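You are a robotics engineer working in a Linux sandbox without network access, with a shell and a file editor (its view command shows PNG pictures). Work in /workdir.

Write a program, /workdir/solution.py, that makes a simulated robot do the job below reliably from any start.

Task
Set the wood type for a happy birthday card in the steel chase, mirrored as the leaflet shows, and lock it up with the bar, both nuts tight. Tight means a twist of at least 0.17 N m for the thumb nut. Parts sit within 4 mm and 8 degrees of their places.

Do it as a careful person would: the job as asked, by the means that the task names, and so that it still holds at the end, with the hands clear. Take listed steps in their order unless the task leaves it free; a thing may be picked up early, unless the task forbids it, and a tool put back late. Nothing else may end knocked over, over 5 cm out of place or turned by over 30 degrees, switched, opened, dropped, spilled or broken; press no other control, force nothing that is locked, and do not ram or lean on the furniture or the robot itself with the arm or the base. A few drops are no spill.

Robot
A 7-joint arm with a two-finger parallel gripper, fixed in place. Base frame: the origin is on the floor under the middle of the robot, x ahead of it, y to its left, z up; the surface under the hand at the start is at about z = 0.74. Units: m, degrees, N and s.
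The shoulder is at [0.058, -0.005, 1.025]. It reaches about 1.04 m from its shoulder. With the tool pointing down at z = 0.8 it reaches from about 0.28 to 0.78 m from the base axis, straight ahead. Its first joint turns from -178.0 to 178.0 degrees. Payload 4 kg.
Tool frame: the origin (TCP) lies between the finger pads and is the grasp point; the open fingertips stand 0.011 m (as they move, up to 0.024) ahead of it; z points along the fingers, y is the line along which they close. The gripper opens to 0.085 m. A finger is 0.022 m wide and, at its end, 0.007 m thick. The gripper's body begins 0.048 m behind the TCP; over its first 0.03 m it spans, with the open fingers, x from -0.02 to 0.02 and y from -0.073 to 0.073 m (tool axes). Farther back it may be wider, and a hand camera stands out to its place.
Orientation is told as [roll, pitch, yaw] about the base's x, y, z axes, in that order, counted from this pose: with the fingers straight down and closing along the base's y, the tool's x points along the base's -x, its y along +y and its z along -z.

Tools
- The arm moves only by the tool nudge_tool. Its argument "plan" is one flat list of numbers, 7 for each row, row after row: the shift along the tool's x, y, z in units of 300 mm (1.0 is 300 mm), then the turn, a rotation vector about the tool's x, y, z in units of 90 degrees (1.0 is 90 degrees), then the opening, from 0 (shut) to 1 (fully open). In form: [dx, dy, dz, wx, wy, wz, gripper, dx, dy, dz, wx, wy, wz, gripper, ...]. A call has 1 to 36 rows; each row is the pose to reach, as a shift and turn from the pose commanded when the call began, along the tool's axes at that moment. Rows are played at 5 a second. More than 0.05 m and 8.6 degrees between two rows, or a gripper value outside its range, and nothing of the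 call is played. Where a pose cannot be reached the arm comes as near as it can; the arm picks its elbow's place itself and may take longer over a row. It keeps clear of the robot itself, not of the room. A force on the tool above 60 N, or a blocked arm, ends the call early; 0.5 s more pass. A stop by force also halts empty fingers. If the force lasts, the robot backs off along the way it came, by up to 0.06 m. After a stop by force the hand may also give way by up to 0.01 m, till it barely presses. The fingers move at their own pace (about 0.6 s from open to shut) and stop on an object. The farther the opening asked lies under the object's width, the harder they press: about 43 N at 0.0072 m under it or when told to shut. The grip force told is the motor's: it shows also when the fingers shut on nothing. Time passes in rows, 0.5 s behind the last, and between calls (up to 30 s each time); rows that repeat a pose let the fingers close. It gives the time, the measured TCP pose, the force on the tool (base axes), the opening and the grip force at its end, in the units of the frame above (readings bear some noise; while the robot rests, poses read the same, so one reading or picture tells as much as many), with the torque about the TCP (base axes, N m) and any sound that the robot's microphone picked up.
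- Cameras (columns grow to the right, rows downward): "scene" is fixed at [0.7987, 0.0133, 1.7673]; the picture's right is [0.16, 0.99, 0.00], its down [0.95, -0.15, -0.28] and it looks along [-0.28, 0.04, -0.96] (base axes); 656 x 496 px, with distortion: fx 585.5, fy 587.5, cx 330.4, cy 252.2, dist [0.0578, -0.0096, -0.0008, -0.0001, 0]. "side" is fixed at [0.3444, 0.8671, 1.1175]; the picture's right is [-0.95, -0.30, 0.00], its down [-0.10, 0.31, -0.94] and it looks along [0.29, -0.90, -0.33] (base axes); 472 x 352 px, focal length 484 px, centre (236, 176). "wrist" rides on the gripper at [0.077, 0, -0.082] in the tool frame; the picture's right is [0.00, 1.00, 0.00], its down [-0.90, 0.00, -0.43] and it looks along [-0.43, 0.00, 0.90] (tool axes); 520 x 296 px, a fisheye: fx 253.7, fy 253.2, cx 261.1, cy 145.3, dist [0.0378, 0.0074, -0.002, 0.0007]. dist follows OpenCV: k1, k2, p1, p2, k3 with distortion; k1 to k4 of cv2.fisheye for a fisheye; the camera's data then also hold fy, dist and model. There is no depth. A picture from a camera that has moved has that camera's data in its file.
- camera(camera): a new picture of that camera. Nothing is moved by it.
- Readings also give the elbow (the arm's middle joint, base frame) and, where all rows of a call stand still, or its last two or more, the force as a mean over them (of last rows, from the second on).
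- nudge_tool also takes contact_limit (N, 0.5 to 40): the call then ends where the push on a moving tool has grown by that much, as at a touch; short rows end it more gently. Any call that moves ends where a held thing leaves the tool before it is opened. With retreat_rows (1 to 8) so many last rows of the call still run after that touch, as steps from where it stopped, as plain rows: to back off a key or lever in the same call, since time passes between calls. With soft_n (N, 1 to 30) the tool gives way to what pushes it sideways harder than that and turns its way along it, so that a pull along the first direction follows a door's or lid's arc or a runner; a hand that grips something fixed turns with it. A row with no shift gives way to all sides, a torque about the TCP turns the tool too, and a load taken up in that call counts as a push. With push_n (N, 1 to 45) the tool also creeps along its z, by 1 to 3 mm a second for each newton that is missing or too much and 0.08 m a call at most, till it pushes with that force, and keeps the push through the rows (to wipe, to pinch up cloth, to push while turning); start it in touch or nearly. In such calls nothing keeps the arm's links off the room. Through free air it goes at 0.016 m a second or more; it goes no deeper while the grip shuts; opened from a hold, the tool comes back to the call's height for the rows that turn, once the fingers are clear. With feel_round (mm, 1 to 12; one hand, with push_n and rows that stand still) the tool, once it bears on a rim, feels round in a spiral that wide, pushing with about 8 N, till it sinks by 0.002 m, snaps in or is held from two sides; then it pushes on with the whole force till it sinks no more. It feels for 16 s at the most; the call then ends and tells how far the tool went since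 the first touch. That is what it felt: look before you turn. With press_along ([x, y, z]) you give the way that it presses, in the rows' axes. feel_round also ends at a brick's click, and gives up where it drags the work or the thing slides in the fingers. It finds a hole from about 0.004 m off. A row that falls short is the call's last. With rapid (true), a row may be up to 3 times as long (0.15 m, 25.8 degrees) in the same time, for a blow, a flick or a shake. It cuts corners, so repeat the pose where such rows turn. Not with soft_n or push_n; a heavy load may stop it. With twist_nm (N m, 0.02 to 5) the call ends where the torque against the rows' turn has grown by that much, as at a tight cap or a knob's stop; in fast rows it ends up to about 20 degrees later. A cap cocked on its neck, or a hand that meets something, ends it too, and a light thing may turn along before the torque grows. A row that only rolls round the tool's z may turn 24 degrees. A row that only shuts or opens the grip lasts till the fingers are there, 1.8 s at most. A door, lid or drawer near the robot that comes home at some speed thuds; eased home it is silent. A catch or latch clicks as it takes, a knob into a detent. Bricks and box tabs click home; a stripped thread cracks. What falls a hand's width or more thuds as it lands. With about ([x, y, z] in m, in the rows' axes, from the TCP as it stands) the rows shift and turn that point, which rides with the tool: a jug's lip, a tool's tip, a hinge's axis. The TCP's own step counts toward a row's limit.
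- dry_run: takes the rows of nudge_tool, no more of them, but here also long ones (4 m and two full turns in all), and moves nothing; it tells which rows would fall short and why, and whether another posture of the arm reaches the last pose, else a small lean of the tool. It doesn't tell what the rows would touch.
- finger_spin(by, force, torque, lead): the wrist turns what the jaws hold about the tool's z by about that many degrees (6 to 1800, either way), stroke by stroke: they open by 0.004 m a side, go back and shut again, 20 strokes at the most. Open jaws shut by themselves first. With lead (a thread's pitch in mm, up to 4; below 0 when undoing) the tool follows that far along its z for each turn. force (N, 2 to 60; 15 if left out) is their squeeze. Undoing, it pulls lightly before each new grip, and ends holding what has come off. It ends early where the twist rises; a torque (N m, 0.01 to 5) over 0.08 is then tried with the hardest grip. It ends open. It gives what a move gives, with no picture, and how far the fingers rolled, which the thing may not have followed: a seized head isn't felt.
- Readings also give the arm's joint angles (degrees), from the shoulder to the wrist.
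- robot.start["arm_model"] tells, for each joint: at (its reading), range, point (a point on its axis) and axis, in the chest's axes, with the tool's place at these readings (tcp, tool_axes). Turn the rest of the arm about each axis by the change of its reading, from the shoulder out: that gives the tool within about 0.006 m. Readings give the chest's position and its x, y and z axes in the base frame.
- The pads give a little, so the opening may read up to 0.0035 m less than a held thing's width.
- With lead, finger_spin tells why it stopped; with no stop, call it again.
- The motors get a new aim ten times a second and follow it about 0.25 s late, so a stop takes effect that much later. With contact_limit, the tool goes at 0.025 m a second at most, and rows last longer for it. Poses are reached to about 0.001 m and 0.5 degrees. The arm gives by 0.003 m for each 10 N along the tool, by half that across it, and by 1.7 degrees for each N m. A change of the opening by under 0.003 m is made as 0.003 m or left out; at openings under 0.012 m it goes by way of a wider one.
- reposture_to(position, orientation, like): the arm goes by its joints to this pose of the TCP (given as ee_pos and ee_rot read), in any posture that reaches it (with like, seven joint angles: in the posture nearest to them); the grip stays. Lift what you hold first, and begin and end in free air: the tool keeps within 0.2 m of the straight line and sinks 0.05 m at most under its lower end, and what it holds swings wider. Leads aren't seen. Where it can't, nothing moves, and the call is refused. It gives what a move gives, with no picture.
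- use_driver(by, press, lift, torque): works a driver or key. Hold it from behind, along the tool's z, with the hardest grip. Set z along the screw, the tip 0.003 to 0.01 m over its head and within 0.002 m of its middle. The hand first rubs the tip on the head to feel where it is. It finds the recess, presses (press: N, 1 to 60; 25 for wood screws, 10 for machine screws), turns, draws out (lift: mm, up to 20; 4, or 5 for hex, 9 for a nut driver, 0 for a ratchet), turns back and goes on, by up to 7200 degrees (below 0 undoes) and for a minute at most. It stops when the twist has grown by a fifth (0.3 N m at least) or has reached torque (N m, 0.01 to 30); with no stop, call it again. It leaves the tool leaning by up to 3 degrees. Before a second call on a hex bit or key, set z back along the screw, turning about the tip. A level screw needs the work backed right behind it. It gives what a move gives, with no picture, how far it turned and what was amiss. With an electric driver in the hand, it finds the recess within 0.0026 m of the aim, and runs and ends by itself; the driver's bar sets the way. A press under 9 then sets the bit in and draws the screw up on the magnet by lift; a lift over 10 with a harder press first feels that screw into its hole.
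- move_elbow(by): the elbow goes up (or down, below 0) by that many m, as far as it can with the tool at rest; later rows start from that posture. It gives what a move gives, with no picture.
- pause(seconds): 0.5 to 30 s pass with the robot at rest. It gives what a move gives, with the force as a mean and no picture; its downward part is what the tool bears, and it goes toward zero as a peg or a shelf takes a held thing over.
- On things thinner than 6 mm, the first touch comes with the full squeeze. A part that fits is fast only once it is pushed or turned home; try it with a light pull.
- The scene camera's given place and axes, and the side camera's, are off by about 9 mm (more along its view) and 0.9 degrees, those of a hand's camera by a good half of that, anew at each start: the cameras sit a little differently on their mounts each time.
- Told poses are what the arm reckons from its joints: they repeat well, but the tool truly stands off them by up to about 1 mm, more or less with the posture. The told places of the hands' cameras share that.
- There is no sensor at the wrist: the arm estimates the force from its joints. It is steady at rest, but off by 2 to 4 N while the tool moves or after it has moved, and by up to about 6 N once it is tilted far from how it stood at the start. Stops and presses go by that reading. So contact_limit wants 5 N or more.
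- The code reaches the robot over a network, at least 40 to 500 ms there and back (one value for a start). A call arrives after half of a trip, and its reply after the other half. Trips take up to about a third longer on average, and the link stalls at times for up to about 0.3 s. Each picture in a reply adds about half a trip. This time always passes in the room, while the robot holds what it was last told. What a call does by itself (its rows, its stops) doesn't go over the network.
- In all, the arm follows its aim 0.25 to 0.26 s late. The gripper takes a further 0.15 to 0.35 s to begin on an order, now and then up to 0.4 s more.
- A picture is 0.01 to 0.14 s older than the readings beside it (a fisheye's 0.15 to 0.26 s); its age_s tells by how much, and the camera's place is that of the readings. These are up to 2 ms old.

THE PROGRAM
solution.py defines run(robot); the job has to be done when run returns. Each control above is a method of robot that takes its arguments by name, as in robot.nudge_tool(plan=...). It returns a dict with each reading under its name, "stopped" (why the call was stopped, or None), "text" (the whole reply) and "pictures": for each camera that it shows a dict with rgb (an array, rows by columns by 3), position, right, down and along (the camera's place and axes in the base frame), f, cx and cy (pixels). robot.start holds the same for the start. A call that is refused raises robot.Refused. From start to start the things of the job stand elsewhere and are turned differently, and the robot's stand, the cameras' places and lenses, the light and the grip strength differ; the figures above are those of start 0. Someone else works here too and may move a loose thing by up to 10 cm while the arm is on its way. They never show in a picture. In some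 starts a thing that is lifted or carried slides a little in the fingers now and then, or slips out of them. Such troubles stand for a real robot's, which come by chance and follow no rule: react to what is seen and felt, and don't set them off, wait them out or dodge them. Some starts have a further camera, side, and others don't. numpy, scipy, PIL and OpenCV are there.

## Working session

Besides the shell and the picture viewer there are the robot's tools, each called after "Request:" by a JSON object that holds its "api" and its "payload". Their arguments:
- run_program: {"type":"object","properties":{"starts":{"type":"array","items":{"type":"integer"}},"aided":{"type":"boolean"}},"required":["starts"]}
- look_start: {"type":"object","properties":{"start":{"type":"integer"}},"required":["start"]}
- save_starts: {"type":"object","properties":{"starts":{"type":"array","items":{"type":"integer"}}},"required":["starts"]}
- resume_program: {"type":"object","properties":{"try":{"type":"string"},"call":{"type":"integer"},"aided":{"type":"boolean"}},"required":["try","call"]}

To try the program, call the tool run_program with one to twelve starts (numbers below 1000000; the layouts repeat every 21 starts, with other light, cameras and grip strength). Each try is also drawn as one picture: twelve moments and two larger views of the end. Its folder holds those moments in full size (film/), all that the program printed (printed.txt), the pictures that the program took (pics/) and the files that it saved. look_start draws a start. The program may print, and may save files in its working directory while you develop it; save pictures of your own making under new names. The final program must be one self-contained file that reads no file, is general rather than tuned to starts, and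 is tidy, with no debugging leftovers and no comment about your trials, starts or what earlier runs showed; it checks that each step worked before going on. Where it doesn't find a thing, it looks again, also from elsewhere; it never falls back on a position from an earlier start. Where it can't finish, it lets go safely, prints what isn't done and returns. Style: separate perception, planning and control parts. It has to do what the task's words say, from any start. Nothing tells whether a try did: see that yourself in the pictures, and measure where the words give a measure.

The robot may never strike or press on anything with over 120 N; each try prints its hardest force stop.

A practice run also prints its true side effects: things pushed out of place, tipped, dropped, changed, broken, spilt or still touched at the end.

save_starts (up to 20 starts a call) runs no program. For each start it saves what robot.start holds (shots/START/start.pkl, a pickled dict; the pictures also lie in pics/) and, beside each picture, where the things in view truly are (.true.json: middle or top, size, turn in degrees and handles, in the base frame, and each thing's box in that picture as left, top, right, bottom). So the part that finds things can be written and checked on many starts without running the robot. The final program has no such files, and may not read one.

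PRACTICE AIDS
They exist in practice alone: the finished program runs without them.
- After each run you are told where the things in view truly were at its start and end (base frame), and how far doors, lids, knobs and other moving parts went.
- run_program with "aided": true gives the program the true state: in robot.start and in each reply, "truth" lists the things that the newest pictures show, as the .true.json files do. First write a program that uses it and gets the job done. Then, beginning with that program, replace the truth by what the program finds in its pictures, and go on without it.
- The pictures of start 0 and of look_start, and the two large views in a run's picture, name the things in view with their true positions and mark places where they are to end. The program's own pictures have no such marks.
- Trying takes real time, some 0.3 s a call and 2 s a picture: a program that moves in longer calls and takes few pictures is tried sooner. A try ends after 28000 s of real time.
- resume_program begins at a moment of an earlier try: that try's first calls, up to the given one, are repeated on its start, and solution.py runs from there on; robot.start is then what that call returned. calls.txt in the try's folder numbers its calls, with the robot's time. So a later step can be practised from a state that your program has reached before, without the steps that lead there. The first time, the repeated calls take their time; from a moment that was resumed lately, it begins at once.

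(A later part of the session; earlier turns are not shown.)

```bash
cd /workdir && cat src/00_head.py src/10_shapes.py src/15_hand.py
```

```text
"""Sets a HAPPY BIRTHDAY forme in the steel chase and locks it up."""
import contextlib
import functools
import itertools
from collections import Counter
from dataclasses import dataclass

import cv2
import numpy as np
from numpy.lib.stride_tricks import sliding_window_view
from scipy import ndimage
from scipy.optimize import linprog
from scipy.spatial import ConvexHull
from scipy.spatial.transform import Rotation

MM = 1e-3
DEG = np.pi / 180
UP = np.array([0.0, 0.0, 1.0])
TABLE = 0.740


# =============================================================================
# Geometry
# =============================================================================

def wrap(angle):
    return (angle + np.pi) % (2 * np.pi) - np.pi


def turn(rotvec):
    return cv2.Rodrigues(np.asarray(rotvec, float))[0]


def unit(v):
    return v / (np.linalg.norm(v, axis=-1, keepdims=True) + 1e-12)


class Pose:
    """A rigid placement: axes R (as columns) and origin p."""

    def __init__(self, p=(0, 0, 0), R=np.eye(3)):
        self.p, self.R = np.array(p, float), np.array(R, float)

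    @staticmethod
    def flat(p, yaw=0.0):
        return Pose(p, turn(yaw * UP))

    def __matmul__(self, other):
        return Pose(self.apply(other.p), self.R @ other.R)

    def inv(self):
        return Pose(-self.R.T @ self.p, self.R.T)

    def apply(self, points):
        return np.asarray(points, float) @ self.R.T + self.p

    def local(self, points):
        return (np.asarray(points, float) - self.p) @ self.R

    def shifted(self, by):
        return Pose(self.p + by, self.R)

    def moved(self, step):
        """Shifted by step[:3] and turned about its own origin by step[3:], in the outer axes."""
        return Pose(self.p + step[:3], turn(step[3:]) @ self.R)

    def step_to(self, other):
        return np.r_[other.p - self.p, Rotation.from_matrix(other.R @ self.R.T).as_rotvec()]

    @property
    def yaw(self):
        return np.arctan2(self.R[1, 0], self.R[0, 0])

    @property
    def tilt(self):
        return np.arccos(np.clip(abs(self.R[2, 2]), 0, 1))


FINGERS_DOWN = np.diag([-1.0, 1.0, -1.0])


def hand_pose(p, yaw, lean=(0, 0, 0)):
    """Fingers down, turned by yaw and then leaned by a level rotation vector."""
    return Pose(p, turn(lean) @ turn(yaw * UP) @ FINGERS_DOWN)


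def yaw_and_lean(hand):
    axis = np.cross(UP, -hand.R[:, 2])
    lean = unit(axis) * np.arctan2(np.linalg.norm(axis), -hand.R[2, 2])
    return Pose(R=turn(-lean) @ hand.R @ FINGERS_DOWN).yaw, lean


# =============================================================================
# The things of the job (sizes in mm, origin in the middle of the foot)
# =============================================================================

def box(x, y, z):
    """Lower and upper corner from three ranges; a single number is a range about zero."""
    return np.array([(-r, r) if np.isscalar(r) else r for r in (x, y, z)], float).T


def oval(a, b, x=0.0, y=0.0, corners=20):
    t = np.arange(corners) * 2 * np.pi / corners
    return np.c_[x + a * np.cos(t), y + b * np.sin(t)]


def box_distance(points, boxes):
    """Signed distance of each point from the nearest box."""
    out = np.maximum(boxes[:, 0] - points[:, None], points[:, None] - boxes[:, 1])
    return (np.linalg.norm(np.maximum(out, 0), axis=2) + np.minimum(out.max(2), 0)).min(1)


def drawn(outline, height, side=0, face=1):
    """Edges round an outline at that height, which show from above, or with face -1 from below.
    With side +1 or -1 they show only from without or within."""
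    corners = np.c_[outline, np.full(len(outline), height)]
    following = np.roll(corners, -1, 0)
    sense = side * np.sign(np.cross(corners, following)[:, 2].sum())
    return [(a, b, sense * np.cross(unit(b - a), UP), face * UP) for a, b in zip(corners, following)]


class Shape:
    """A rigid body: its solid boxes, and points along the edges that show in a picture.

    `boxes` are solid and show their edges, `fill` is only solid, and `lines` only show.
    `symmetry` counts the turns about z that leave its outline alike. It is sought by its outline at `level`,
    or else at its top. It rests upright (side 0) or turned by one of `tips`, rotation vectors in degrees;
    from some of these sides the hand can only stand it up `by_way_of` another.
    """

    def __init__(self, name, boxes=(), fill=(), lines=(), spacing=4.0, tint=None, symmetry=2, level=None,
                 tips=(), by_way_of=()):
        self.name, self.tint, self.symmetry, self.by_way_of = name, tint, symmetry, dict(by_way_of)
        self.boxes = np.array([*boxes, *fill]) * MM
        self.broad = self.boxes[:len(boxes)]
        self.low, self.high = self.boxes[:, 0].min(0), self.boxes[:, 1].max(0)
        self.corners = np.array([corner for low, high in self.boxes for corner in itertools.product(*zip(low, high))])
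        self.middle = (self.low + self.high) / 2
        self.radius = np.linalg.norm(self.high - self.middle)
        edges = [edge for corners in boxes for edge in self._box_edges(corners, np.array(boxes), spacing)]
        self.box_edge_count = len(edges)
        edges += [(point, unit(b - a), *normals) for a, b, *normals in lines for point in self._along(a, b, spacing)]
        points, self.tangents, self.sides, self.faces = np.reshape(edges, (-1, 4, 3)).transpose(1, 0, 2)
        self.points = points * MM
        self.rests, self.levels = [], []
        for R in [turn(np.multiply(tip, DEG)) for tip in [(0, 0, 0), *tips]]:
            turned = self.corners @ R.T
            self.rests.append(Pose(-np.r_[(R @ self.middle)[:2], turned[:, 2].min()], R))
            self.levels.append(np.ptp(turned[:, 2]))
        if level:
            self.levels[0] = level * MM

    @staticmethod
    def _along(a, b, spacing):
        count = max(1, round(np.linalg.norm(b - a) / spacing))
        return a + (b - a) * ((np.arange(count) + 0.5) / count)[:, None]

    def _box_edges(self, corners, boxes, spacing):
        """The edges of one box, without those that lie flush in a face of the whole body."""
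        for axis in range(3):
            tangent, u, v = np.roll(np.eye(3), -axis, 0)
            for a, b in itertools.product(corners, corners):
                start = a * u + b * v
                points = self._along(start + corners[0] * tangent, start + corners[1] * tangent, spacing)
                solid = sum(box_distance(points + 0.2 * (i * u + j * v), boxes) < 0 for i in (-1, 1) for j in (-1, 1))
                yield from ((point, tangent, 0 * UP, 0 * UP) for point in points[solid % 2 == 1])


@dataclass(eq=False)
class Thing:
    shape: Shape
    pose: Pose

    @property
    def middle(self):
        return self.pose.apply(self.shape.middle)

    @property
    def foot(self):
        """The height of its lowest corner."""
        return self.pose.apply(self.shape.corners)[:, 2].min()

    @property
    def side(self):
        """Which of its shape's rests it is nearest to."""
        return int(np.argmax([rest.R[2] @ self.pose.R[2] for rest in self.shape.rests]))

    @property
    def slant(self):
        """How far it leans from that rest."""
        return np.arccos(np.clip(self.shape.rests[self.side].R[2] @ self.pose.R[2], -1, 1))

    @property
    def heading(self):
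        """How far it is turned about the upright from that rest."""
        return (self.pose @ self.shape.rests[self.side].inv()).yaw

    def relaid(self, shape, rest, turned=0.0):
        """Another thing, or the same one on another side, that lies level in its place."""
        return Thing(shape, Pose.flat([*self.middle[:2], self.foot], self.heading + turned) @ rest)

    def distance(self, points):
        return box_distance(self.pose.local(points), self.shape.boxes)

    def hides(self, points, eye):
        """Which of the points it hides from the eye."""
        start = self.pose.local(points)[:, None]
        way = self.pose.local(eye) - start + 1e-9
        a = (self.shape.boxes[:, 0] + 0.1 * MM - start) / way
        b = (self.shape.boxes[:, 1] - 0.1 * MM - start) / way
        enter, leave = np.minimum(a, b).max(2), np.maximum(a, b).min(2)
        return np.any((leave > np.maximum(enter, 0)) & (enter < 1), 1)

    def edges_toward(self, eye):
        """Its edge points and their directions, as far as it does not hide them itself."""
        shape, count = self.shape, self.shape.box_edge_count
        points, sight = self.pose.apply(shape.points), self.pose.local(eye) - shape.points
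        seen = ((sight * shape.sides).sum(1) >= 0) & ((sight * shape.faces).sum(1) > 0)
        seen[:count] = ~self.hides(points[:count], eye)
        return points[seen], shape.tangents[seen] @ self.pose.R.T


def rounded(*corners):
    """An outline from corners (x, y), or (x, y, radius) where they are round."""
    points = []
    for i, (x, y, *radius) in enumerate(corners):
        corner = np.array([x, y], float)
        if radius:
            a, b = (unit(corners[k % len(corners)][:2] - corner) * radius[0] for k in (i - 1, i + 1))
            points += [corner + a * (1 - np.sin(t)) + b * (1 - np.cos(t)) for t in np.linspace(0, np.pi / 2, 5)]
        else:
            points.append(corner)
    return np.array(points)


def mirrored(*half):
    return rounded(*half, *[(-x, y) for x, y in half[::-1] if x])


def glyph_outlines(w=9.3, h=15.5, s=4.8):
    """The raised faces as seen from above, so in mirror writing: half width, half height, stroke."""
    return {
        "H": [mirrored((w - s, s / 2), (w - s, h), (w, h), (w, -h), (w - s, -h), (w - s, -s / 2))],
        "A": [mirrored((3.5, h), (w, -h), (4.4, -h), (3.3, -9.5)), mirrored((0, 7.3), (2.4, -5.3))],
        "Y": [mirrored((0, 4.5), (4.5, h), (w, h), (s / 2, -1.7), (s / 2, -h))],
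        "T": [mirrored((w, h), (w, h - s), (s / 2, h - s), (s / 2, -h))],
        "I": [mirrored((2.8, h), (2.8, -h))],
        "L": [rounded((w, h), (w, -h), (-w, -h), (-w, s - h), (w - s, s - h), (w - s, h))],
        "E": [rounded((w, h), (w, -h), (-w, -h), (-w, s - h), (w - s, s - h), (w - s, -s / 2), (-6.4, -s / 2),
                      (-6.4, s / 2), (w - s, s / 2), (w - s, h - s), (-w, h - s), (-w, h))],
        "D": [rounded((w, h), (w, -h), (-w, -h, 8), (-w, h, 8)),
              rounded((w - s, h - s), (w - s, s - h), (s - w, s - h, 3.2), (s - w, h - s, 3.2))],
        "P": [rounded((w, h), (w, -h), (w - s, -h), (w - s, -4), (-w, -4, 8), (-w, h, 8)),
              rounded((w - s, h - s), (w - s, 0.8), (s - w, 0.8, 3.2), (s - w, h - s, 3.2))],
        "R": [rounded((w, h), (w, -h), (w - s, -h), (w - s, -2.7), (0, -2.7), (-4.3, -h), (-w, -h), (-4.7, -1.9),
                      (-8, 0.6), (-w, 5), (-w, h, 8)),
              rounded((w - s, h - s), (w - s, 2.1), (s - w, 2.1, 3.2), (s - w, h - s, 3.2))],
        "B": [rounded((w, h), (w, -h), (-w, -h, 7), (-w, -3.5), (-8.4, -0.5), (-6.3, 1.6), (-7.8, 3.8), (-8.2, 6),
                      (-8.2, h, 7)),
              rounded((w - s, h - s), (w - s, 3.4), (-3.4, 3.4, 2.5), (-3.4, h - s, 2.5)),
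              rounded((w - s, -1.4), (w - s, s - h), (s - w, s - h, 2.5), (s - w, -1.4, 2.5))],
        "*": [oval(3, 3, corners=8)]
             + [oval(4.1, 2.4, 8, corners=10) @ turn(k * 45 * DEG * UP)[:2, :2] for k in range(8)],
    }


class Block(Shape):
    """A piece of wood type."""

    LENGTH, BODY, RELIEF, HEIGHT = 34.0, 20.3, 22.0, 23.3

    def __init__(self, name, outlines):
        self.width = {"I": 13.0, "*": 28.0}.get(name, 21.5)
        self.outlines, self.reversible = outlines, name in "HI*"
        relief = box(*np.vstack(outlines).max(0), (self.BODY, self.HEIGHT))
        silhouette = []
        for i, outline in enumerate(outlines):
            inked = -1 if i and name != "*" else 1
            silhouette += drawn(outline, self.BODY, inked) + drawn(outline, self.HEIGHT, -inked)
        super().__init__(name, [box(self.width / 2, self.LENGTH / 2, (0, self.BODY))], [relief], silhouette,
                         spacing=2.5, tint="wood", by_way_of={5: 1},
                         tips=[(0, 90, 0), (0, -90, 0), (90, 0, 0), (-90, 0, 0), (0, 180, 0)])


def holes(x, radius, height):
    return drawn(oval(radius, radius, x, corners=12), height) + drawn(oval(radius, radius, -x, corners=12), height)


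def nut_lines(height, face):
    """What shows of a nut from one face: its rim, its hole, and the near half of the other face's rim."""
    return (drawn(oval(11.8, 11.8, corners=32), height, 0, face) + drawn(oval(3, 3), height, 0, face)
            + drawn(oval(11.9, 11.9), 10 - height, 1, face))


BLOCKS = {name: Block(name, outlines) for name, outlines in glyph_outlines().items()}
PLATE_TOP, WALL_X, PIN_X, PIN_Y, STUD_X, STUD_Y = 6.0, 83.0, 55.0, 7.0, 119.0, -48.0
CHASE = Shape("chase", [box(134.5, 64.5, (0, 6)), box(96.7, (51.2, 64.5), (6, 15.5)),
                        box((83.1, 96.7), (-35.6, 51.2), (6, 15.5)), box((-96.7, -83.1), (-35.6, 51.2), (6, 15.5))],
              fill=[box(3, 3, (6, top)) + [side * x, y, 0] for side in (1, -1)
                    for x, y, top in [(PIN_X, PIN_Y, 16), (STUD_X, STUD_Y, 22)]],
              spacing=5, tint="grey", symmetry=1, level=10)
SPACER = Shape("spacer", [box(82, 9, (0, 15))], lines=holes(PIN_X, 3.4, 15), tint="red",
               tips=[(90, 0, 0), (0, 90, 0)], by_way_of={1: 2})
BAR = Shape("bar", [box(132, 10.9, (0, 6.8)), box(19.4, 4.8, (6.8, 20.5))], lines=holes(STUD_X, 3.45, 6.8),
            tint="grey", level=7, tips=[(90, 0, 0), (-90, 0, 0), (114, 0, 0), (-114, 0, 0)], by_way_of={3: 1, 4: 2})
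BARRED_CHASE = Shape("chase with bar", [*CHASE.broad / MM, *(BAR.broad / MM + [0, STUD_Y, PLATE_TOP])], spacing=5)
NUT_WIDTH = 0.024
NUT = Shape("nut", fill=[box(x, y, (0, 10)) for x, y in [(11.8, 1), (10.8, 4.5), (8.2, 8.2), (4.5, 10.8), (1, 11.8)]],
            lines=nut_lines(10, 1) + nut_lines(0, -1), tint="brass", symmetry=32, tips=[(90, 0, 0)])
BLANKS = {block.width: Shape("blank", block.broad / MM, spacing=5) for block in BLOCKS.values()}
BODIES = {NUT: NUT, **{block: BLANKS[block.width] for block in BLOCKS.values()}}
TRAY = Shape("tray", [box(92.4, 99.8, (0, 5)), box(92.4, (95.2, 99.8), (5, 11)), box(92.4, (-99.8, -95.2), (5, 11)),
                      box((87.8, 92.4), 95.2, (5, 11)), box((-92.4, -87.8), 95.2, (5, 11))], spacing=10, tint="wood")
BOARD = Shape("board", [box(135, 47.3, (0, 6)), box((30, 40), 47.3, (6, 14)), box((-40, -30), 47.3, (6, 14))],
              spacing=8, tint="wood", level=8)
LEAFLET = Shape("leaflet", fill=[box(215, (0, 310), (-60, 0))], lines=drawn(mirrored((215, 0), (215, 310)), 0),
                spacing=12)
LEAFLET.rests = [Pose([0, 0, 8 * MM], turn([60 * DEG, 0, 0]))]


# =============================================================================
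# The hand and the arm
# =============================================================================

MAX_OPENING = 0.085
CAMERA_IN_HAND = Pose([0.077, 0, -0.08165], turn([0, -25.48 * DEG, 0]) @ turn(90 * DEG * UP))


def fingertip(opening):
    """How far the fingertips stand ahead of the TCP."""
    return np.sqrt(0.0567 ** 2 - (opening / 2 - 0.0055) ** 2) - 0.032


def finger_boxes(opening):
    """Pads, their backing and the links of both fingers, in mm."""
    gap, tip = opening / 2 / MM, fingertip(opening) / MM
    one = [box(11, (gap, gap + 7), (tip - 38, tip)),
           box(11, (gap + 7, gap + 13), (tip - 38, tip - 8)),
           box(14, (gap + 2, gap + 22), (tip - 50, tip - 28)),
           box(20, (max(gap - 14, 0), gap + 31), (-60, tip - 44))]
    return one + [np.sort(corners * [1, -1, 1], 0) for corners in one]


PALM_BOXES = [box(20, 73, (-78, -48)), box(38, 64, (-145, -78))]
WRIST_BOXES = [box((38, 100), 22, (-125, -70)), box(55, 55, (-350, -145))]
```

```bash
cd /workdir && cat src/40_plan.py src/45_grasp.py
```

```text
# =============================================================================
# Planning: reach, clearance and routes
# =============================================================================

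SHOULDER = np.array([0.06, 0.0, 1.0247])
UPPER_ARM, FOREARM = 0.421, 0.314
WRIST = np.array([0, 0, -0.3095])
CARRY_HEIGHT = 0.048
CLUTTER_HEIGHT = 0.105


def bearing(p):
    return np.arctan2(p[1] - SHOULDER[1], p[0] - SHOULDER[0])


def outward(p):
    return np.array([np.cos(bearing(p)), np.sin(bearing(p)), 0])


def wrist_angles(hand):
    """About what the last three joints read at this pose, with the elbow up."""
    line = hand.apply(WRIST) - SHOULDER
    span, across = np.linalg.norm(line), unit(np.cross(UP, line))
    dip = np.arccos(np.clip((span ** 2 + FOREARM ** 2 - UPPER_ARM ** 2) / (2 * span * FOREARM), -1, 1))
    forearm, (x, y, z) = turn(dip * across) @ line / span, hand.R.T
    hinge = unit(np.cross(forearm, z))
    hinge *= np.sign(hinge @ across + 0.7)
    return np.arctan2([np.cross(hinge, across) @ forearm, np.cross(forearm, z) @ hinge, hinge @ x],
                      [hinge @ across, forearm @ z, -hinge @ y])


def reachable(hand):
    """Whether the joints have play to spare at this pose. A hand that is laid far over needs more of the last one's."""
    limits = np.array([105, 110, 155]) * DEG + np.array([-0.5, 0, 0.18]) * hand.tilt
    return 0.33 < np.linalg.norm(hand.apply(WRIST) - SHOULDER) < 0.72 and np.all(abs(wrist_angles(hand)) < limits)


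def winding(hand, joint):
    """The hand's yaw, counted as far round as goes with that reading of the last joint."""
    about = joint + bearing(hand.p) - np.pi
    return about + wrap(yaw_and_lean(hand)[0] - about)


@functools.lru_cache(100)
def hand_skin(opening):
    """Points on the hand, for an opening in whole mm, and the room that each of them wants."""
    points, margins = [], []
    wants = [(3, 1.0), (4, 1.5), (7, 3), (9, 4)] * 2 + [(12, 6)] * 2 + [(12, 8), (22, 10)]
    for (low, high), (spacing, margin) in zip(finger_boxes(opening * MM) + PALM_BOXES + WRIST_BOXES, wants):
        axes = [np.linspace(a, b, int((b - a) / spacing) + 2) for a, b in zip(low, high)]
        grid = np.stack(np.meshgrid(*axes), -1).reshape(-1, 3)
        skin = grid[np.any((grid == low) | (grid == high), 1)]
        points.append(skin)
        margins.append(np.full(len(skin), margin))
    return np.vstack(points) * MM, np.concatenate(margins) * MM


def room(points, margins, things, table):
    """By how much the points keep more than their margins from the table and the things (0.02 at most)."""
    margins = np.broadcast_to(margins, len(points))
    least = min(0.02, (points[:, 2] - margins).min() - table)
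    for thing in things:
        close = np.linalg.norm(points - thing.middle, axis=1) < thing.shape.radius + 0.03
        if close.any():
            spare = 0.012 if thing.shape is LEAFLET else 0
            least = min(least, (thing.distance(points[close]) - margins[close]).min() - spare)
    return least


def clearance(hand, opening, things, table):
    points, margins = hand_skin(round(opening / MM))
    return room(hand.apply(points), margins, things, table)


def is_over_work(hand, bench):
    """Whether the hand keeps to the work, or else high enough for whatever stands about it."""
    points = hand.apply(hand_skin(round(MAX_OPENING / MM))[0])
    low = points[points[:, 2] < bench.table + CLUTTER_HEIGHT]
    return not len(low) or not bench.all(CHASE) or bench.beyond_work(low).max() < 0.06


def interpolate(start, joint, goals, pace):
    """Poses along straight legs, such that the wrist never turns through the end of its range."""
    p, yaw, lean = start.p, winding(start, joint), yaw_and_lean(start)[1]
    path = []
    for goal in goals:
        to_yaw, to_lean = yaw_and_lean(goal)
        to_yaw = yaw + wrap(to_yaw - yaw)
        if abs(to_yaw - yaw) > 30 * DEG or abs(to_yaw + np.pi - bearing(goal.p)) > 200 * DEG:
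            to_yaw = winding(goal, wrist_angles(goal)[2])
        swing = abs(to_yaw - yaw) + np.linalg.norm(to_lean - lean)
        count = int(max(np.linalg.norm(goal.p - p) / pace, swing / (8 * DEG))) + 1
        for t in np.arange(1, count + 1) / count:
            path.append(hand_pose(p + t * (goal.p - p), yaw + t * (to_yaw - yaw), lean + t * (to_lean - lean)))
        p, yaw, lean = goal.p, to_yaw, to_lean
    return path


def raised(hand, opening, load, height):
    """The hand lifted, if need be, so that neither it nor its load hangs below that height."""
    points = hand_skin(round(opening / MM))[0]
    if load:
        points = np.vstack([points, load.pose.apply(load.shape.corners)])
    return hand.shifted(max(0, height - hand.apply(points)[:, 2].min()) * UP)


def route(start, joint, goal, opening, load, bench):
    """Poses that lead up, across and down to the goal, clear of everything; None if there are none."""
    def is_clear(hand):
        return (clearance(hand, opening, bench.things, bench.table) > 0.004 and is_over_work(hand, bench) and
                (not load or room((hand @ load.pose).apply(load.shape.points), 0.006, bench.things, bench.table) > 0))

    for free_tilt, extra in itertools.product((35 * DEG, np.pi), (0, 0.02, 0.06, 0.15, 0.27)):
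        first, last = (raised(pose, opening, load, bench.table + CARRY_HEIGHT + extra) for pose in (start, goal))
        hub = np.r_[bench.chase.pose.p[:2], max(first.p[2], last.p[2])] if bench.all(CHASE) else first.p
        upright = [hand_pose(pose.p, yaw_and_lean(pose)[0]) for pose in (first, last)]
        for via in ([], [Pose(hub, first.R), Pose(hub, last.R)], upright):
            path = interpolate(first, joint, [*via, last], 0.04)[:-1]
            if all(hand.tilt < free_tilt or reachable(hand) for hand in path) and all(map(is_clear, path)):
                legs = [first, *via, last, goal]
                return [pose for pose, before in zip(legs, [start, *legs]) if abs(before.step_to(pose)).max() > 1e-4]
    return None


# =============================================================================
# Planning: where to look from
# =============================================================================

def facing(target, distance, yaw, lean):
    """The hand pose that has the target at that distance, in the part of the picture above the fingers."""
    hand = hand_pose((0, 0, 0), yaw, lean)
    eye = hand @ CAMERA_IN_HAND
    return hand.shifted(target - distance * eye.R @ unit(np.array([0, -0.15, 1])) - eye.p)


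def can_look(hand, bench):
    return (reachable(hand) and is_over_work(hand, bench)
            and clearance(hand, MAX_OPENING, bench.things, bench.table) > 0.015)


def overview_poses(swing=0):
    """High places that see the whole table between them, all swung round the robot by so many degrees."""
    poses = []
    for radius, angle, lean in [(0.48, 0, 8), (0.48, -42, 8), (0.66, -34, 22), (0.66, -11, 22), (0.66, 11, 22),
                                (0.66, 34, 22), (0.48, 42, 8)]:
        out = turn((angle + swing) * DEG * UP)[:, 0]
        hand = hand_pose((0, 0, 0), (angle + swing) * DEG + np.pi, np.cross(out, UP) * lean * DEG)
        poses.append(hand.shifted(np.r_[SHOULDER[:2], 1.18] + radius * out - hand.apply(CAMERA_IN_HAND.p)))
    return poses


def poses_around(target, bench):
    """Places all round a target, turned and leaned in many ways, from which the camera's seat shows."""
    poses = []
    for swing, roll, pitch in [(135, 0, 0), (90, 0, 25), (45, 0, -12), (0, 25, 10), (0, -25, 10), (-45, 0, -12),
                               (-90, 0, 25), (-135, 0, 0)]:
        yaw = bearing(target) + np.pi + swing * DEG
        lean = turn(yaw * UP) @ [roll * DEG, pitch * DEG, 0]
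        options = (facing(target, distance, yaw, lean + more * DEG * np.cross(outward(target), UP))
                   for more in (0, 10, 20) for distance in (0.21, 0.26, 0.32))
        poses += itertools.islice((hand for hand in options if can_look(hand, bench)), 1)
    return poses


def poses_over(target, offsets, distance, bench, yaw=None):
    """Like poses that look at the target, shifted by the offsets (away from the robot, and to its left)."""
    neutral = bearing(target) + np.pi
    yaws = ([] if yaw is None else [yaw]) + [neutral + swing * DEG for swing in (0, 45, -45, 90, -90, 140, -140)]
    for farther, lean, yaw in itertools.product((0, 0.05, 0.12), (8, 0, 20, 32, 45), yaws):
        hand = facing(target, distance + farther, yaw, lean * DEG * np.cross(outward(target), UP))
        poses = [hand.shifted(turn(yaw * UP) @ [-ahead, -left, 0]) for ahead, left in offsets]
        if all(can_look(pose, bench) for pose in poses):
            return poses
    return []


def poses_beside(thing, bench):
    """Places that see a thing aslant from its four sides, as far as they can be reached, and one from above."""
    poses, across = poses_over(thing.middle, [(0, 0)], 0.16, bench), np.cross(outward(thing.middle), UP)
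    for k in range(4):
        side = turn((thing.heading + k * 90 * DEG) * UP)[:, 0]
        yaws = sorted((thing.heading + (k + 1) * 90 * DEG + half for half in (0, np.pi)),
                      key=lambda yaw: abs(wrist_angles(hand_pose(thing.middle, yaw))[2]))
        options = (facing(thing.middle, height, yaw, lean * DEG * across).shifted(aside * side)
                   for height, aside in [(0.16, 0.14), (0.2, 0.14), (0.17, 0.09), (0.24, 0.14)]
                   for lean in (0, 15, 30) for yaw in yaws)
        poses += itertools.islice((hand for hand in options if can_look(hand, bench)), 1)
    return poses


# =============================================================================
# Planning: the forme, and how each part gets to its place in it
# =============================================================================

ROWS = (("*YPPAH*", 1), ("YADHTRIB", -1))
SPARE_TYPE = ("E", "L")
ROW_GAP = 8.0


@dataclass(eq=False)
class Slot:
    """A place in the chase. Type is set from one wall on; `row` tells on which side of the spacer."""
    name: str
    shape: Shape
    pose: Pose
    let_go: float = 0.0
    row: int = 0
    first: bool = False


def forme():
    """All places in the order of the leaflet's steps, in the chase's frame."""
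    def at(x, y, z=0.0):
        return Pose(np.array([x, y, PLATE_TOP + z]) * MM)

    slots = [Slot("the spacer", SPACER, at(0, PIN_Y))]
    for letters, row in ROWS:
        edge = -WALL_X
        for i, letter in enumerate(letters):
            block = BLOCKS[letter]
            place = at(edge + block.width / 2, PIN_Y + row * (9 + block.LENGTH / 2))
            name = f"{letter} in the {'top' if row > 0 else 'bottom'} row"
            slots.append(Slot(name, block, place, 4 * MM, row, i == 0))
            edge += block.width
    slots.append(Slot("the bar", BAR, at(0, STUD_Y)))
    return slots + [Slot(f"the {side} nut", NUT, at(x, STUD_Y, 7), 6 * MM)
                    for side, x in (("left", -STUD_X), ("right", STUD_X))]


def alike(shape):
    """The turns about its own z after which a part does just as well."""
    count = 12 if shape is NUT else 2 if getattr(shape, "reversible", True) else 1
    return [Pose.flat((0, 0, 0), k * 2 * np.pi / count) for k in range(count)]


def is_in_place(thing, slot, chase):
    """Whether a part sits in that place. A nut may still stand high on its stud, and type a little aside:
    the next block and the bar push it home, and a full forme leaves it no room to be off."""
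    seen = slot.pose.inv() @ chase.pose.inv() @ thing.pose
    x, y, z = seen.p / MM
    twist = min(abs(wrap(seen.yaw - other.yaw)) for other in alike(slot.shape)) / DEG
    if thing.shape is not slot.shape or thing.side != 0:
        return False
    if slot.shape is NUT:
        return np.hypot(x, y) < 2.8 and -2.5 < z < 9 and seen.tilt < 8 * DEG
    if slot.row:
        return -3 < x < ROW_GAP - 1 and abs(y) < 4.5 and abs(z) < 2.2 and twist < 10 and seen.tilt < 6 * DEG
    return np.hypot(x, y) < 2.8 and abs(z) < 2.2 and max(twist, seen.tilt / DEG) < 2


@dataclass(eq=False)
class Grasp:
    """Where the hand is in the part's frame, and the part's width between the pads."""
    hand: Pose
    width: float
    cost: float = 0.0

    @property
    def open(self):
        return self.width + 7 * MM


def handle_of(part):
    """The box by which a part is held, and how many mm the fingertips may reach down it, best first."""
    shape = part.shape
    if shape is NUT:
        return box(12, 2 if part.side else 12, (0, 10)) * MM, (5.2, 4.2, 3)
    if shape is BAR:
        return shape.boxes[1], (11, 9, 7, 5)
    depths = (10, 8, 4.2) if shape is SPACER else (7.5, 6, 10, 3.8)
    return (shape.low, shape.high) if part.side else shape.boxes[0], depths


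def covered(grasp, low, high):
    """How many square mm of a box's face the front of a pad lies on."""
    pad = np.mgrid[-10.5:11, 0:1, -14.5:0].reshape(3, -1).T * MM + fingertip(grasp.width) * UP
    points = grasp.hand.apply(pad)
    return np.all((points > low) & (points < high), 1).sum()


def grasps_of(part):
    """For each way to turn the hand to a part, the grasps that differ in depth and in place along the pads."""
    (low, high), depths = handle_of(part)
    half, up = (high - low) / 2, part.shape.rests[part.side].R[2].round() * np.sign(np.cos(part.slant))
    farther = {SPACER: (20,), BAR: (8.5, 10.5)}.get(part.shape, ())
    slides = [0] + [sign * slide for slide in (2, 4, 6.5, *farther) for sign in (1, -1)]
    if part.shape is NUT and part.side == 0:
        closings = [(turn(k * 15 * DEG * UP)[:, 0], 2 * half[0]) for k in range(24)]
    else:
        closings = [(sign * axis, 2 * size) for axis, size in zip(np.eye(3), half) for sign in (1, -1)
                    if axis @ up == 0 and size < 0.03]
    closings.sort(key=lambda closing: round(abs(part.pose.R[2] @ closing[0]), 1))
    for pitch in (0, 7, -7, 14, -14, 22, -22, 30, -30, 40, -40, 50, -50, 60, -60):
        for y, width in closings:
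            z = -turn(pitch * DEG * y) @ up
            x = np.cross(y, z)
            to_face = (half / np.maximum(abs(z), 1e-6)).min()
            touching = Pose((low + high) / 2 - (to_face + fingertip(width)) * z, np.c_[x, y, z])
            family = [Grasp(touching @ Pose([slide * MM, 0, depth * MM]), width, abs(slide) + 3 * rank)
                      for rank, depth in enumerate(depths) for slide in slides]
            yield sorted((grasp for grasp in family if covered(grasp, low, high) > 20), key=lambda grasp: grasp.cost)


def hover(hand, opening, load, bench):
    """Where the hand waits and looks before it goes down to that pose."""
    return raised(hand.shifted(0.03 * UP), opening, load, bench.table + CARRY_HEIGHT)


def can_reach(pose, grasp, bench):
    hand = pose @ grasp.hand
    return (-hand.R[2, 2] > np.cos(64 * DEG) and reachable(hand) and reachable(hand.shifted(0.05 * UP))
            and (hand.tilt < 25 * DEG or is_over_work(hand, bench)))


def grasp_room(part, grasp, others, bench):
    """The room that the hand has about a part: open, shut, and on its way from above."""
    hand, everything = part.pose @ grasp.hand, [part, *others]
    least = np.inf
    for pose, opening, things in [(hand, grasp.open, everything), (hand, grasp.width, others),
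                                  (hand.shifted(0.012 * UP), grasp.open, everything)]:
        least = min(least, clearance(pose, opening, things, bench.table))
        if least < -3 * MM:
            break
    return least


def awkwardness(hand, bench):
    """Least where the wrist has turn to spare and, for a part that goes into the chase, the camera is over that."""
    return (abs(wrist_angles(hand)[2]) > 125 * DEG,
            bench.over_chase(hand.p) * np.linalg.norm((hand.apply(CAMERA_IN_HAND.p) - bench.chase.pose.p)[:2]))


def plan_move(part, goals, bench, accept=lambda goal: True):
    """A grasp that serves both where the part is and at one of the goals, as (grasp, goal); None if none does."""
    others, refused = [thing for thing in bench.things if thing is not part], []
    for wanted in (0.3 * MM, -0.5 * MM):
        for family in filter(None, grasps_of(part)):
            if not can_reach(part.pose, family[0], bench):
                continue
            within = [goal for goal in goals if goal not in refused and can_reach(goal, family[0], bench)
                      and clearance(goal @ family[0].hand, family[0].open, [], bench.table) > -8 * MM]
            within.sort(key=lambda goal: awkwardness(goal @ family[0].hand, bench))
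            takes = (grasp for grasp in family if within and grasp_room(part, grasp, others, bench) > wanted)
            for grasp, goal in ((grasp, goal) for grasp in takes for goal in within):
                if goal not in refused and grasp_room(Thing(part.shape, goal), grasp, others, bench) > wanted:
                    if accept(goal):
                        return grasp, goal
                    refused.append(goal)
    return None


def plan_setting(part, slot, bench):
    """The move that takes an upright part straight to its place. A nut that leans would sit askew in the fingers."""
    if part.side or part.shape is NUT and part.slant > 5 * DEG:
        return None
    place = (bench.chase.pose @ slot.pose).shifted(slot.let_go * UP)
    return plan_move(part, [place @ other for other in alike(part.shape)], bench)


def plan_resting(part, side, bench, accept=lambda goal: True):
    """A move that leaves a part on that side at a free spot."""
    return plan_move(part, free_poses(part, side, bench), bench, accept)


def plan_staging(part, slot, bench):
    """A move to a free spot that brings a part nearer to its slot: a quarter turn toward upright, or a new heading."""
    onward = part.shape.by_way_of.get(part.side, 0)

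    def leads_on(goal):
        before, part.pose = part.pose, goal
        try:
            return bool(plan_resting(part, onward, bench) if part.side else plan_setting(part, slot, bench))
        finally:
            part.pose = before

    return part.side and plan_resting(part, onward, bench) or plan_resting(part, part.side, bench, leads_on)


def plan_dragging(part, bench):
    """For a level part that the fingers cannot get round: the shut hand's pose on top of it, and the short way by
    which it is drawn to where they can. None if there is no need or no way."""
    def can_be_taken(way):
        before, part.pose = part.pose, part.pose.shifted(way)
        try:
            return has_room(part, part, bench, -MM) and plan_resting(part, part.side, bench)
        finally:
            part.pose = before

    others = [thing for thing in bench.things if thing is not part]
    top = part.pose.apply(part.shape.corners)[:, 2].max()
    hands = [hand_pose([*part.middle[:2], top + fingertip(0)], part.heading + half) for half in (0, np.pi)]
    hand = min(hands, key=lambda hand: awkwardness(hand, bench))
    if part.slant < 3 * DEG and reachable(hand) and not plan_resting(part, part.side, bench):
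        for way in np.vstack([WAYS * length * MM for length in (6, 9, 12, 18)]) @ turn(part.heading * UP).T:
            if min(clearance(pose, 0, others, bench.table) for pose in (hand, hand.shifted(way))) > -MM:
                if can_be_taken(way):
                    return hand, way
    return None


def free_poses(part, side, bench, spots=6, headings=8):
    """Poses in which a part has room to rest on that side at a free spot, the roomiest spot first."""
    poses = [Pose.flat(spot, bearing(spot) + k * 2 * np.pi / headings) @ part.shape.rests[side]
             for spot in free_spots(part, bench, spots) for k in range(headings)]
    return [pose for pose in poses if has_room(Thing(part.shape, pose), part, bench)]


def plan_parking(part, grasp, bench):
    """Where a part that is held can be put down: at a free spot, upright if it can be, or else where it came from."""
    goals = (pose for side in range(len(part.shape.rests)) for pose in free_poses(part, side, bench))
    return next((goal for goal in goals if serves(grasp, Thing(part.shape, goal), bench, 0)), part.pose)


def swing_about(place, height):
    """The hand's quarter turn, from laid far over to leaning back, about the middle of a nut that high over a place."""
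    pivot = np.array([-7.5 * MM, 0, fingertip(NUT_WIDTH) - 2 * MM])
    hands = [hand_pose((0, 0, 0), place.yaw, pitch * DEG * place.R[:, 1]) for pitch in range(60, -31, -15)]
    return [hand.shifted(place.p + height * UP - hand.apply(pivot)) for hand in hands]


def plan_turning_over(nut, grasp, bench):
    """A free place for that swing, and the pose in which the nut that is held can be put down there; None if none."""
    for place in free_poses(nut, 0, bench, spots=15, headings=24):
        hands = swing_about(place, 6 * MM)[:1] + swing_about(place, 13 * MM) + swing_about(place, 0.05)
        if all(reachable(hand) and is_over_work(hand, bench)
               and clearance(hand, grasp.open, bench.things, bench.table) > 0 for hand in hands):
            for goal in (place @ other for other in alike(NUT)):
                if serves(grasp, Thing(NUT, goal), bench, -MM):
                    return place, goal
    return None


def serves(grasp, part, bench, wanted):
    """Whether the hand can bring a part to where it is given, holding it so."""
    return can_reach(part.pose, grasp, bench) and grasp_room(part, grasp, bench.things, bench) > wanted


def in_the_way(slot, things, bench):
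    """Those of the things that take up the room which a part needs on its way into the slot."""
    place = bench.chase.pose @ slot.pose
    path = [Thing(slot.shape, place @ Pose([x * MM, 0, z * MM]))
            for x, z in [(0, 0), (ROW_GAP * abs(slot.row), 12), (0, 25)]]
    return [thing for thing in things
            if min(step.distance(thing.pose.apply(thing.shape.points)).min() for step in path) < 0]


def neighbours(thing, things, bench):
    """Those of the things that may hem it in, nearest first. The spare type is left alone."""
    close = near(thing, things, 0.17 if bench.in_chase(thing) else 0.02)
    return sorted((other for other in close if other.shape.name not in SPARE_TYPE
                   and bench.in_chase(other) == bench.in_chase(thing)),
                  key=lambda other: np.linalg.norm(other.middle - thing.middle))


def has_room(thing, instead_of, bench, margin=3 * MM):
    points = thing.pose.apply(thing.shape.points)
    others = [other for other in bench.things if other is not instead_of]
    return room(points + 4 * MM * UP, margin, others, bench.table) > 0


def free_spots(part, bench, count):
    """Places on the mat or in the trays with most room about them, within easy reach."""
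    places = np.vstack([bench.mat, *(tray.pose.apply(Patch((0, 0), 0.06, 0.015).at(5 * MM).reshape(-1, 3))
                                     for tray in bench.all(TRAY))])
    free = np.min([box_distance(thing.pose.local(places), TRAY.boxes[1:] if thing.shape is TRAY else thing.shape.boxes)
                   for thing in bench.things if thing is not part], 0)
    worth = np.minimum(free, part.shape.radius + 0.05) - 0.3 * abs(np.linalg.norm(places[:, :2], axis=1) - 0.55)
    worth -= 0.03 * np.linalg.norm(places - bench.chase.pose.p, axis=1)
    spots = []
    for i in np.argsort(-worth):
        if len(spots) < count and free[i] > 0.025 and all(np.linalg.norm(places[i] - spot) > 0.08 for spot in spots):
            spots.append(places[i])
    return spots
```

```bash
cd /workdir && cat src/50_arm.py && sed -n 1,300p src/60_job.py
```

```text
# =============================================================================
# Control: the arm
# =============================================================================

class Trouble(Exception):
    """A step did not work out; the job goes on from a fresh look."""


class Lost(Trouble):
    """Things stand so unlike what was known that the whole table wants a fresh look."""


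class Arm:
    """Moves the hand to poses in the base frame and takes pictures."""

    def __init__(self, robot):
        self.robot, self.camera = robot, Camera()
        self.asked = MAX_OPENING
        self.load = None
        self._read(robot.start)
        self.aim = self.pose

    def _read(self, reply):
        self.reply = reply
        self.pose = Pose(reply["ee_pos"], Rotation.from_euler("xyz", reply["ee_rot"], True).as_matrix() @ FINGERS_DOWN)
        self.opening, self.twist, self.joint = reply["opening"], reply["moment"][2], reply["joint angles"][6] * DEG

    def _play(self, path, **guards):
        """One call of rows. They count from the pose last commanded, which is kept track of as `aim`."""
        rows = []
        for pose in path:
            step = self.aim.inv() @ pose
            rotvec = Rotation.from_matrix(step.R).as_rotvec()
            rows += [*(step.p / 0.3), *(rotvec / (90 * DEG)), self.asked / MAX_OPENING]
        try:
            self._read(self.robot.nudge_tool(plan=[float(value) for value in rows], **guards))
        except self.robot.Refused as refusal:
            raise Trouble(str(refusal)) from refusal
        stopped = self.reply["stopped"] or ("out of reach" if "out of reach" in self.reply["text"] else None)
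        miss = path[-1].step_to(self.pose)
        if stopped or np.linalg.norm(miss[:3]) > 5 * MM:
            self.aim = self.pose
        else:
            self.aim = path[-1] if guards else path[-1].moved(0.25 * miss)
        return stopped

    def move(self, *goals, pace=0.04, rest=0, **guards):
        """Goes through the poses, `pace` m a row. Returns why it was stopped, or None."""
        path = interpolate(self.aim, self.joint, goals, pace)
        path += path[-1:] * rest
        while path:
            count = 1
            while count < min(len(path), 36) and np.linalg.norm(self.aim.step_to(path[count])[3:]) < 170 * DEG:
                count += 1
            stopped, path = self._play(path[:count], **guards), path[count:]
            if stopped:
                return stopped
        return None

    def roll(self, angle, step, sink=0.0):
        """Turns the hand about its fingers, clockwise as it looks, `step` a row, and advances it by `sink`."""
        calls = int(abs(angle) / (160 * DEG)) + 1
        rows = int(abs(angle) / calls / step) + 1
        for _ in range(calls):
            stopped = self._play([self.aim @ Pose.flat((0, 0, t * sink), t * angle)
                                  for t in np.arange(1, rows + 1) / (rows * calls)])
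            if stopped:
                raise Trouble(stopped)

    def rise(self, height):
        """Straight up, until neither the hand nor its load hangs below that height."""
        return self.move(raised(self.aim, self.opening, self.load, height), pace=0.015, rest=2)

    def straighten(self, goal):
        """Goes up, and then by the joints to a high pose, with the elbow over the line from shoulder to hand."""
        self.move(hand_pose([*self.pose.p[:2], max(self.pose.p[2], goal.p[2] + 0.02)], *yaw_and_lean(self.pose)))
        angles = Rotation.from_matrix(goal.R @ FINGERS_DOWN).as_euler("xyz", True)
        with contextlib.suppress(self.robot.Refused):
            self._read(self.robot.reposture_to(position=goal.p.tolist(), orientation=angles.tolist(),
                                               like=[float(bearing(goal.p) / DEG), 10, 0, 100, 0, 60, 0]))
            self.aim = self.pose

    def wrist_has_flipped(self):
        """Whether the wrist bends the other way than planned, as it may after the hand was laid far over."""
        return self.reply["joint angles"][5] < 0 and wrist_angles(self.pose)[1] > 15 * DEG

    def lift_elbow(self):
        """The elbow sinks to one side as the hand turns; this brings it back up, away from the leaflet."""
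        line = unit(self.pose.apply(WRIST) - SHOULDER)
        bend = np.cross(line, np.cross(self.reply["elbow"] - SHOULDER, line))
        highest = np.linalg.norm(bend) * np.hypot(*line[:2])
        if bend[2] < 0.88 * highest:
            with contextlib.suppress(self.robot.Refused):
                self._read(self.robot.move_elbow(by=float(highest - bend[2])))

    def grip(self, opening):
        self.asked = float(np.clip(opening, 0, MAX_OPENING))
        self._play([self.aim] * 3)

    def grips(self, width):
        return -4.5 * MM < self.opening - width < 2.5 * MM

    def look(self):
        riders = [Thing(Shape("hand", fill=finger_boxes(self.opening) + PALM_BOXES), self.pose)]
        picture = self.robot.camera(camera="wrist")["pictures"]["wrist"]
        return View(picture, self.pose, self.camera, riders)


# =============================================================================
# Control: looking
# =============================================================================

WHOLE_TABLE = Patch((0.6, 0), (0.42, 0.75), 4 * MM)
TRIANGLE = [(-0.03, -0.06), (0.04, 0), (-0.03, 0.06)]
SQUARE = [(-0.06, -0.06), (0.05, -0.06), (0.05, 0.06), (-0.06, 0.06)]
LINE = [(0, -0.12), (0, 0), (0, 0.12)]
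LOW, ON_BOARD, ON_TYPE = 3 * MM, 10 * MM, 29 * MM


class Scout:
    """Takes the camera round and keeps the bench up to date."""

    def __init__(self, arm, bench, slots):
        self.arm, self.bench = arm, bench
        self.stock = Counter([slot.shape for slot in slots] + [BLOCKS[name] for name in SPARE_TYPE])
        self.examined = []

    def travel(self, goal, rest=2):
        arm = self.arm
        if arm.wrist_has_flipped():
            arm.straighten(overview_poses()[0])
        legs = route(arm.aim, arm.joint, goal, max(arm.opening, arm.asked), arm.load, self.bench)
        if legs is None:
            raise Trouble("there is no clear way")
        stopped = arm.move(*legs or [goal], rest=rest)
        if stopped:
            raise Trouble(stopped)
        if not arm.load:
            arm.lift_elbow()

    def look_from(self, poses):
        self.arm.asked = MAX_OPENING
        views = []
        for pose in poses:
            self.travel(pose)
            views.append(self.arm.look())
        return views

    def look_at(self, place, offsets=TRIANGLE, distance=0.22):
        place = np.r_[place[:2], self.bench.table + 0.015]
        return self.look_from(poses_over(place, offsets, distance, self.bench, yaw_and_lean(self.arm.aim)[0]))

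    def missing(self):
        return self.stock - Counter(thing.shape for thing in self.bench.things)

    def get_bearings(self):
        """Finds everything afresh. Only what was set in the chase is looked for where it was."""
        arm, bench = self.arm, self.bench
        first_time, self.examined = not bench.all(CHASE), []
        found, far = self.find_chase()
        chase = (found if first_time else bench).chase
        before, bench.things = bench.things, [chase, *found.all(LEAFLET), *filter(bench.in_chase, bench.things)]
        bench.move_chase(found.chase.pose)
        bench.discover_mat(far)
        close = self.look_from(poses_around(chase.pose.p, bench))
        bench.move_chase(fit(chase, far + close, bench.things, (9, 9, 3, 0.3, 0.3, 5), WIDE,
                             camera=arm.camera if first_time else None).pose)
        if first_time:
            bench.table = chase.pose.p[2]
        bench.review(close, chase.pose.p, CHASE.radius)
        for shape, count in [(TRAY, 2), (BOARD, 1)]:
            bench.discover(shape, far, WHOLE_TABLE, count)
        for thing in sorted(bench.all(TRAY, BOARD), key=lambda thing: thing.pose.p[1]):
            close += self.look_from(poses_over(thing.pose.p, LINE if thing.shape is BOARD else SQUARE, 0.25, bench))
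            bench.confirm(thing, close)
        self.take_stock(close, *bench.extent())
        for thing in before:
            if self.missing()[thing.shape] and bench.is_free(thing):
                self.look_again(thing.pose.p)

    def find_chase(self):
        """Looks over the whole table, from other places if need be. Returns a bench with the chase, and the views."""
        for swing in (0, 10, -10):
            self.arm.straighten(overview_poses(swing)[0])
            views = self.look_from(overview_poses(swing))
            self.arm.camera.gain = balance(views)
            found = Bench(self.bench.table)
            found.things.append(find_leaflet(views, found.table))
            found.discover(CHASE, views, WHOLE_TABLE)
            if found.all(CHASE):
                return found, views
        raise Lost("the chase is not to be seen")

    def take_stock(self, views, centre, half):
        """Adds whichever missing parts the pictures show about a place, also where they have fallen on the type."""
        bench, patch = self.bench, Patch(centre[:2], half, 1.3 * MM)
        self.seek_long_parts(views, centre, half)
        for floor in (LOW, ON_TYPE):
            doubtful = []
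            if self.missing()[NUT]:
                doubtful += bench.discover(NUT, views, patch, self.missing()[NUT], floor)
            if floor == LOW or self.missing_type():
                doubtful += bench.discover_type(views, patch, floor)
            self.examine((suspect for suspect in doubtful if self.missing()[suspect.shape]), views)
            for shape in {shape.width: shape for shape in self.missing_type()}.values():
                self.examine(bench.suspects(shape, views, patch, floor), views)

    def seek_long_parts(self, views, centre, half):
        for shape, floor in itertools.product(LONG_PARTS, (ON_BOARD, ON_TYPE)):
            if self.missing()[shape]:
                patch = Patch(centre[:2], half + shape.radius, 3 * MM)
                self.examine(self.bench.discover(shape, views, patch, floor=floor), views)

    def examine(self, suspects, views):
        """Looks from all round at up to three suspects. Those that prove to be nothing are left until a part moves."""
        def shapes_for(suspect):
            return self.missing_type() if isinstance(suspect.shape, Block) else {suspect.shape} & set(self.missing())

        def is_open_case(suspect):
            points, shapes = suspect.pose.apply(suspect.shape.points), shapes_for(suspect)
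            return shapes and self.bench.is_free(suspect) and not any(
                other.shape in shapes and other.distance(points).mean() < 3 * MM for other in self.examined)

        for suspect in itertools.islice(filter(is_open_case, suspects), 3):
            around = self.look_from(poses_beside(suspect, self.bench))
            self.bench.identify(suspect, shapes_for(suspect), around or views_of(suspect, views))
            if self.bench.is_free(suspect):
                self.examined.append(suspect)

    def reexamine(self, part):
        """Forgets how a part lies, and finds that out anew from all round."""
        around = self.look_from(poses_beside(part, self.bench))
        if around:
            self.bench.forget(part)
            self.bench.identify(part, [part.shape], around)

    def missing_type(self):
        return [shape for shape in self.missing() if isinstance(shape, Block)]

    def look_again(self, place):
        """Brings what is known about one place up to date."""
        views = self.look_at(place)
        if views:
            if self.bench.over_chase(place) and not self.bench.follow_chase(views):
                raise Lost("the chase has moved")
            self.seek_long_parts(views, place, 0.2)  # they may hide others
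            self.bench.review(views, place, 0.13)
            self.take_stock(views, place, 0.2)

    def search(self, shape, origin):
        """Looks at all the table near the work, from a place outward, until one more part of that shape is known."""
        (centre, half), known = self.bench.extent(), len(self.bench.all(shape))
        places = Patch(centre, half - 0.12, 0.18).at(self.bench.table).reshape(-1, 3)
        places = places[self.bench.beyond_work(places) < 0.15]
        for place in [origin, *sorted(places, key=lambda place: np.linalg.norm(place - origin))]:
            self.look_again(place)
            if len(self.bench.all(shape)) > known:
                return
        raise Lost("it is not to be found")

    def inspect(self):
        """Looks at the whole forme, so that what is out of place there is known to be."""
        bench = self.bench
        views = self.look_at(bench.chase.pose.p, LINE)
        if not views or not bench.follow_chase(views):
            raise Lost("the chase has moved")
        known = len(bench.things)
        bench.review(views, bench.chase.pose.p, CHASE.radius)
        if len(bench.things) < known:
            self.look_again(bench.chase.pose.p)


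# =============================================================================
# Control: handling one part
# =============================================================================

NUT_OPEN, STROKE = 0.030, 260 * DEG
MOST_STROKES = 18
TIGHT, TIMES_FELT = 0.195, 3


class Setter:
    """Picks parts up, puts them down, sets them in the chase and tightens the nuts."""

    def __init__(self, arm, bench, scout):
        self.arm, self.bench, self.scout = arm, bench, scout

    def approach(self, part, grasp):
        """Brings the open hand over a part and makes sure of it, if need be with a second look from aside."""
        arm, bench = self.arm, self.bench
        arm.asked = grasp.open
        for aside in (0, 0.05):
            self.scout.travel(hover(part.pose @ grasp.hand @ Pose([-aside, 0, 0]), grasp.open, None, bench))
            view = arm.look()
            if bench.confirm(part, [view]):
                break
        else:
            bench.forget(part)
            raise Trouble("it is not where it was")
        if isinstance(part.shape, Block) and part.side == 0 and not bench.reread(part, view):
            raise Trouble("it is not what it seemed")
        if aside:
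            self.scout.travel(hover(part.pose @ grasp.hand, grasp.open, None, bench))

    def pick(self, part, grasp):
        arm, bench = self.arm, self.bench
        self.approach(part, grasp)
        hand = part.pose @ grasp.hand
        if arm.move(hand.shifted(0.015 * UP), hand, pace=0.005, contact_limit=8):
            raise Trouble("the hand met something")
        arm.grip(0)
        if not arm.grips(grasp.width):
            arm.grip(grasp.open)
            raise Trouble("the grip missed")
        held = arm.pose.inv() @ part.pose
        arm.load = Thing(part.shape, held.shifted([0, -held.apply(part.shape.middle)[1], 0]))
        bench.forget(part)
        self.lift(part, grasp)

    def lift(self, part, grasp):
        """Lifts the load off what it rests on. One that has caught there is let go of again."""
        arm = self.arm
        rested = arm.pose @ arm.load.pose
        pace, limit = (0.002, 8) if part.shape is NUT else (0.005, 20)
        if arm.move(arm.aim.shifted(0.02 * UP), pace=pace, contact_limit=limit):
            self.release(part, grasp, rested)
            raise Trouble("it did not come up with the hand")

    def carry(self, grasp, goal):
        """Takes the load over a goal and sees how it sits in the hand by now. Returns the picture."""
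        arm = self.arm
        self.scout.travel(hover(goal @ arm.load.pose.inv(), arm.opening, arm.load, self.bench))
        view = arm.look()
        held = find_in_hand(arm.load, view) if arm.grips(grasp.width) else None
        if held is None:
            raise Trouble("it is no longer held as it was")
        arm.load, grasp.hand = held, held.pose.inv()
        if not serves(grasp, Thing(held.shape, goal), self.bench, -2.5 * MM):
            raise Trouble("it has slid too far in the fingers")
        view.riders.append(Thing(held.shape, arm.pose @ held.pose))
        return view

    def release(self, part, grasp, pose):
        """Lets go of the load, which comes to rest at that pose, and lifts the hand off it."""
        arm = self.arm
        arm.grip(max(grasp.open, arm.opening + 5 * MM))
        arm.load, part.pose = None, pose
        self.bench.things.append(part)
        arm.move(hover(arm.aim, grasp.open, None, self.bench), pace=0.015, rest=2)

    def put_down(self, part, grasp, goal):
        """Lowers the load, from over the goal, until it touches down."""
        arm = self.arm
        hand = goal @ arm.load.pose.inv()
        arm.move(hand.shifted(0.02 * UP), hand.shifted(-MM * UP), pace=0.003, contact_limit=6)
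        self.release(part, grasp, goal)

    def shift(self, part, grasp, goal):
        """Moves a part to another place outside the chase."""
        self.pick(part, grasp)
        self.deliver(part, grasp, goal)

    def deliver(self, part, grasp, goal):
        self.carry(grasp, goal)
        self.put_down(part, grasp, goal)
        if not self.bench.confirm(part, [self.arm.look()]):
            self.bench.forget(part)
            raise Trouble("it did not stay as it was put down")

    def drag(self, part, hand, way):
        """Sets the shut fingers lightly on top of a part and draws it along."""
        arm = self.arm
        arm.asked = 0
        self.scout.travel(hover(hand, 0, None, self.bench))
        arm.move(hand.shifted(0.01 * UP), hand.shifted(-4 * MM * UP), pace=0.003, contact_limit=5)
        pressing = arm.aim.shifted(-2 * MM * UP)
        arm.move(pressing, pressing, pressing.shifted(way + 3 * MM * unit(way)), pace=0.002)
        arm.rise(self.bench.table + CARRY_HEIGHT)
        self.bench.forget(part)
        self.scout.look_again(part.pose.p)

    def park(self, part, grasp):
        """Gets rid of a load that cannot be taken to its goal."""
        arm = self.arm
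        arm.grip(0)
        if arm.opening > 5 * MM:
            goal = plan_parking(part, grasp, self.bench)
            self.scout.travel(hover(goal @ arm.load.pose.inv(), arm.opening, arm.load, self.bench))
            self.put_down(part, grasp, goal)
        arm.load = None

    def set_in(self, part, grasp, goal, slot):
        """Takes a part to its slot. Where it does not go down, it is lifted, looked at and tried again."""
        arm, bench = self.arm, self.bench
        way_round = Pose(R=turn(round((bench.chase.pose.inv() @ goal).yaw / DEG) * DEG * UP))
        self.pick(part, grasp)
        slid_down = 0
        for dx, dy in [(0, 0), (0, 0), (1.2, 0), (0, -1.2), (-1.2, 0), (0, 1.2)]:
            if not bench.follow_chase([self.carry(grasp, goal)]):
                raise Lost("the chase has moved")
            place = bench.chase.pose @ slot.pose

            def hand_at(x, y, z):
                return place @ Pose(np.array([x + dx, y + dy, z]) * MM) @ way_round @ arm.load.pose.inv()

            def too_high():
```

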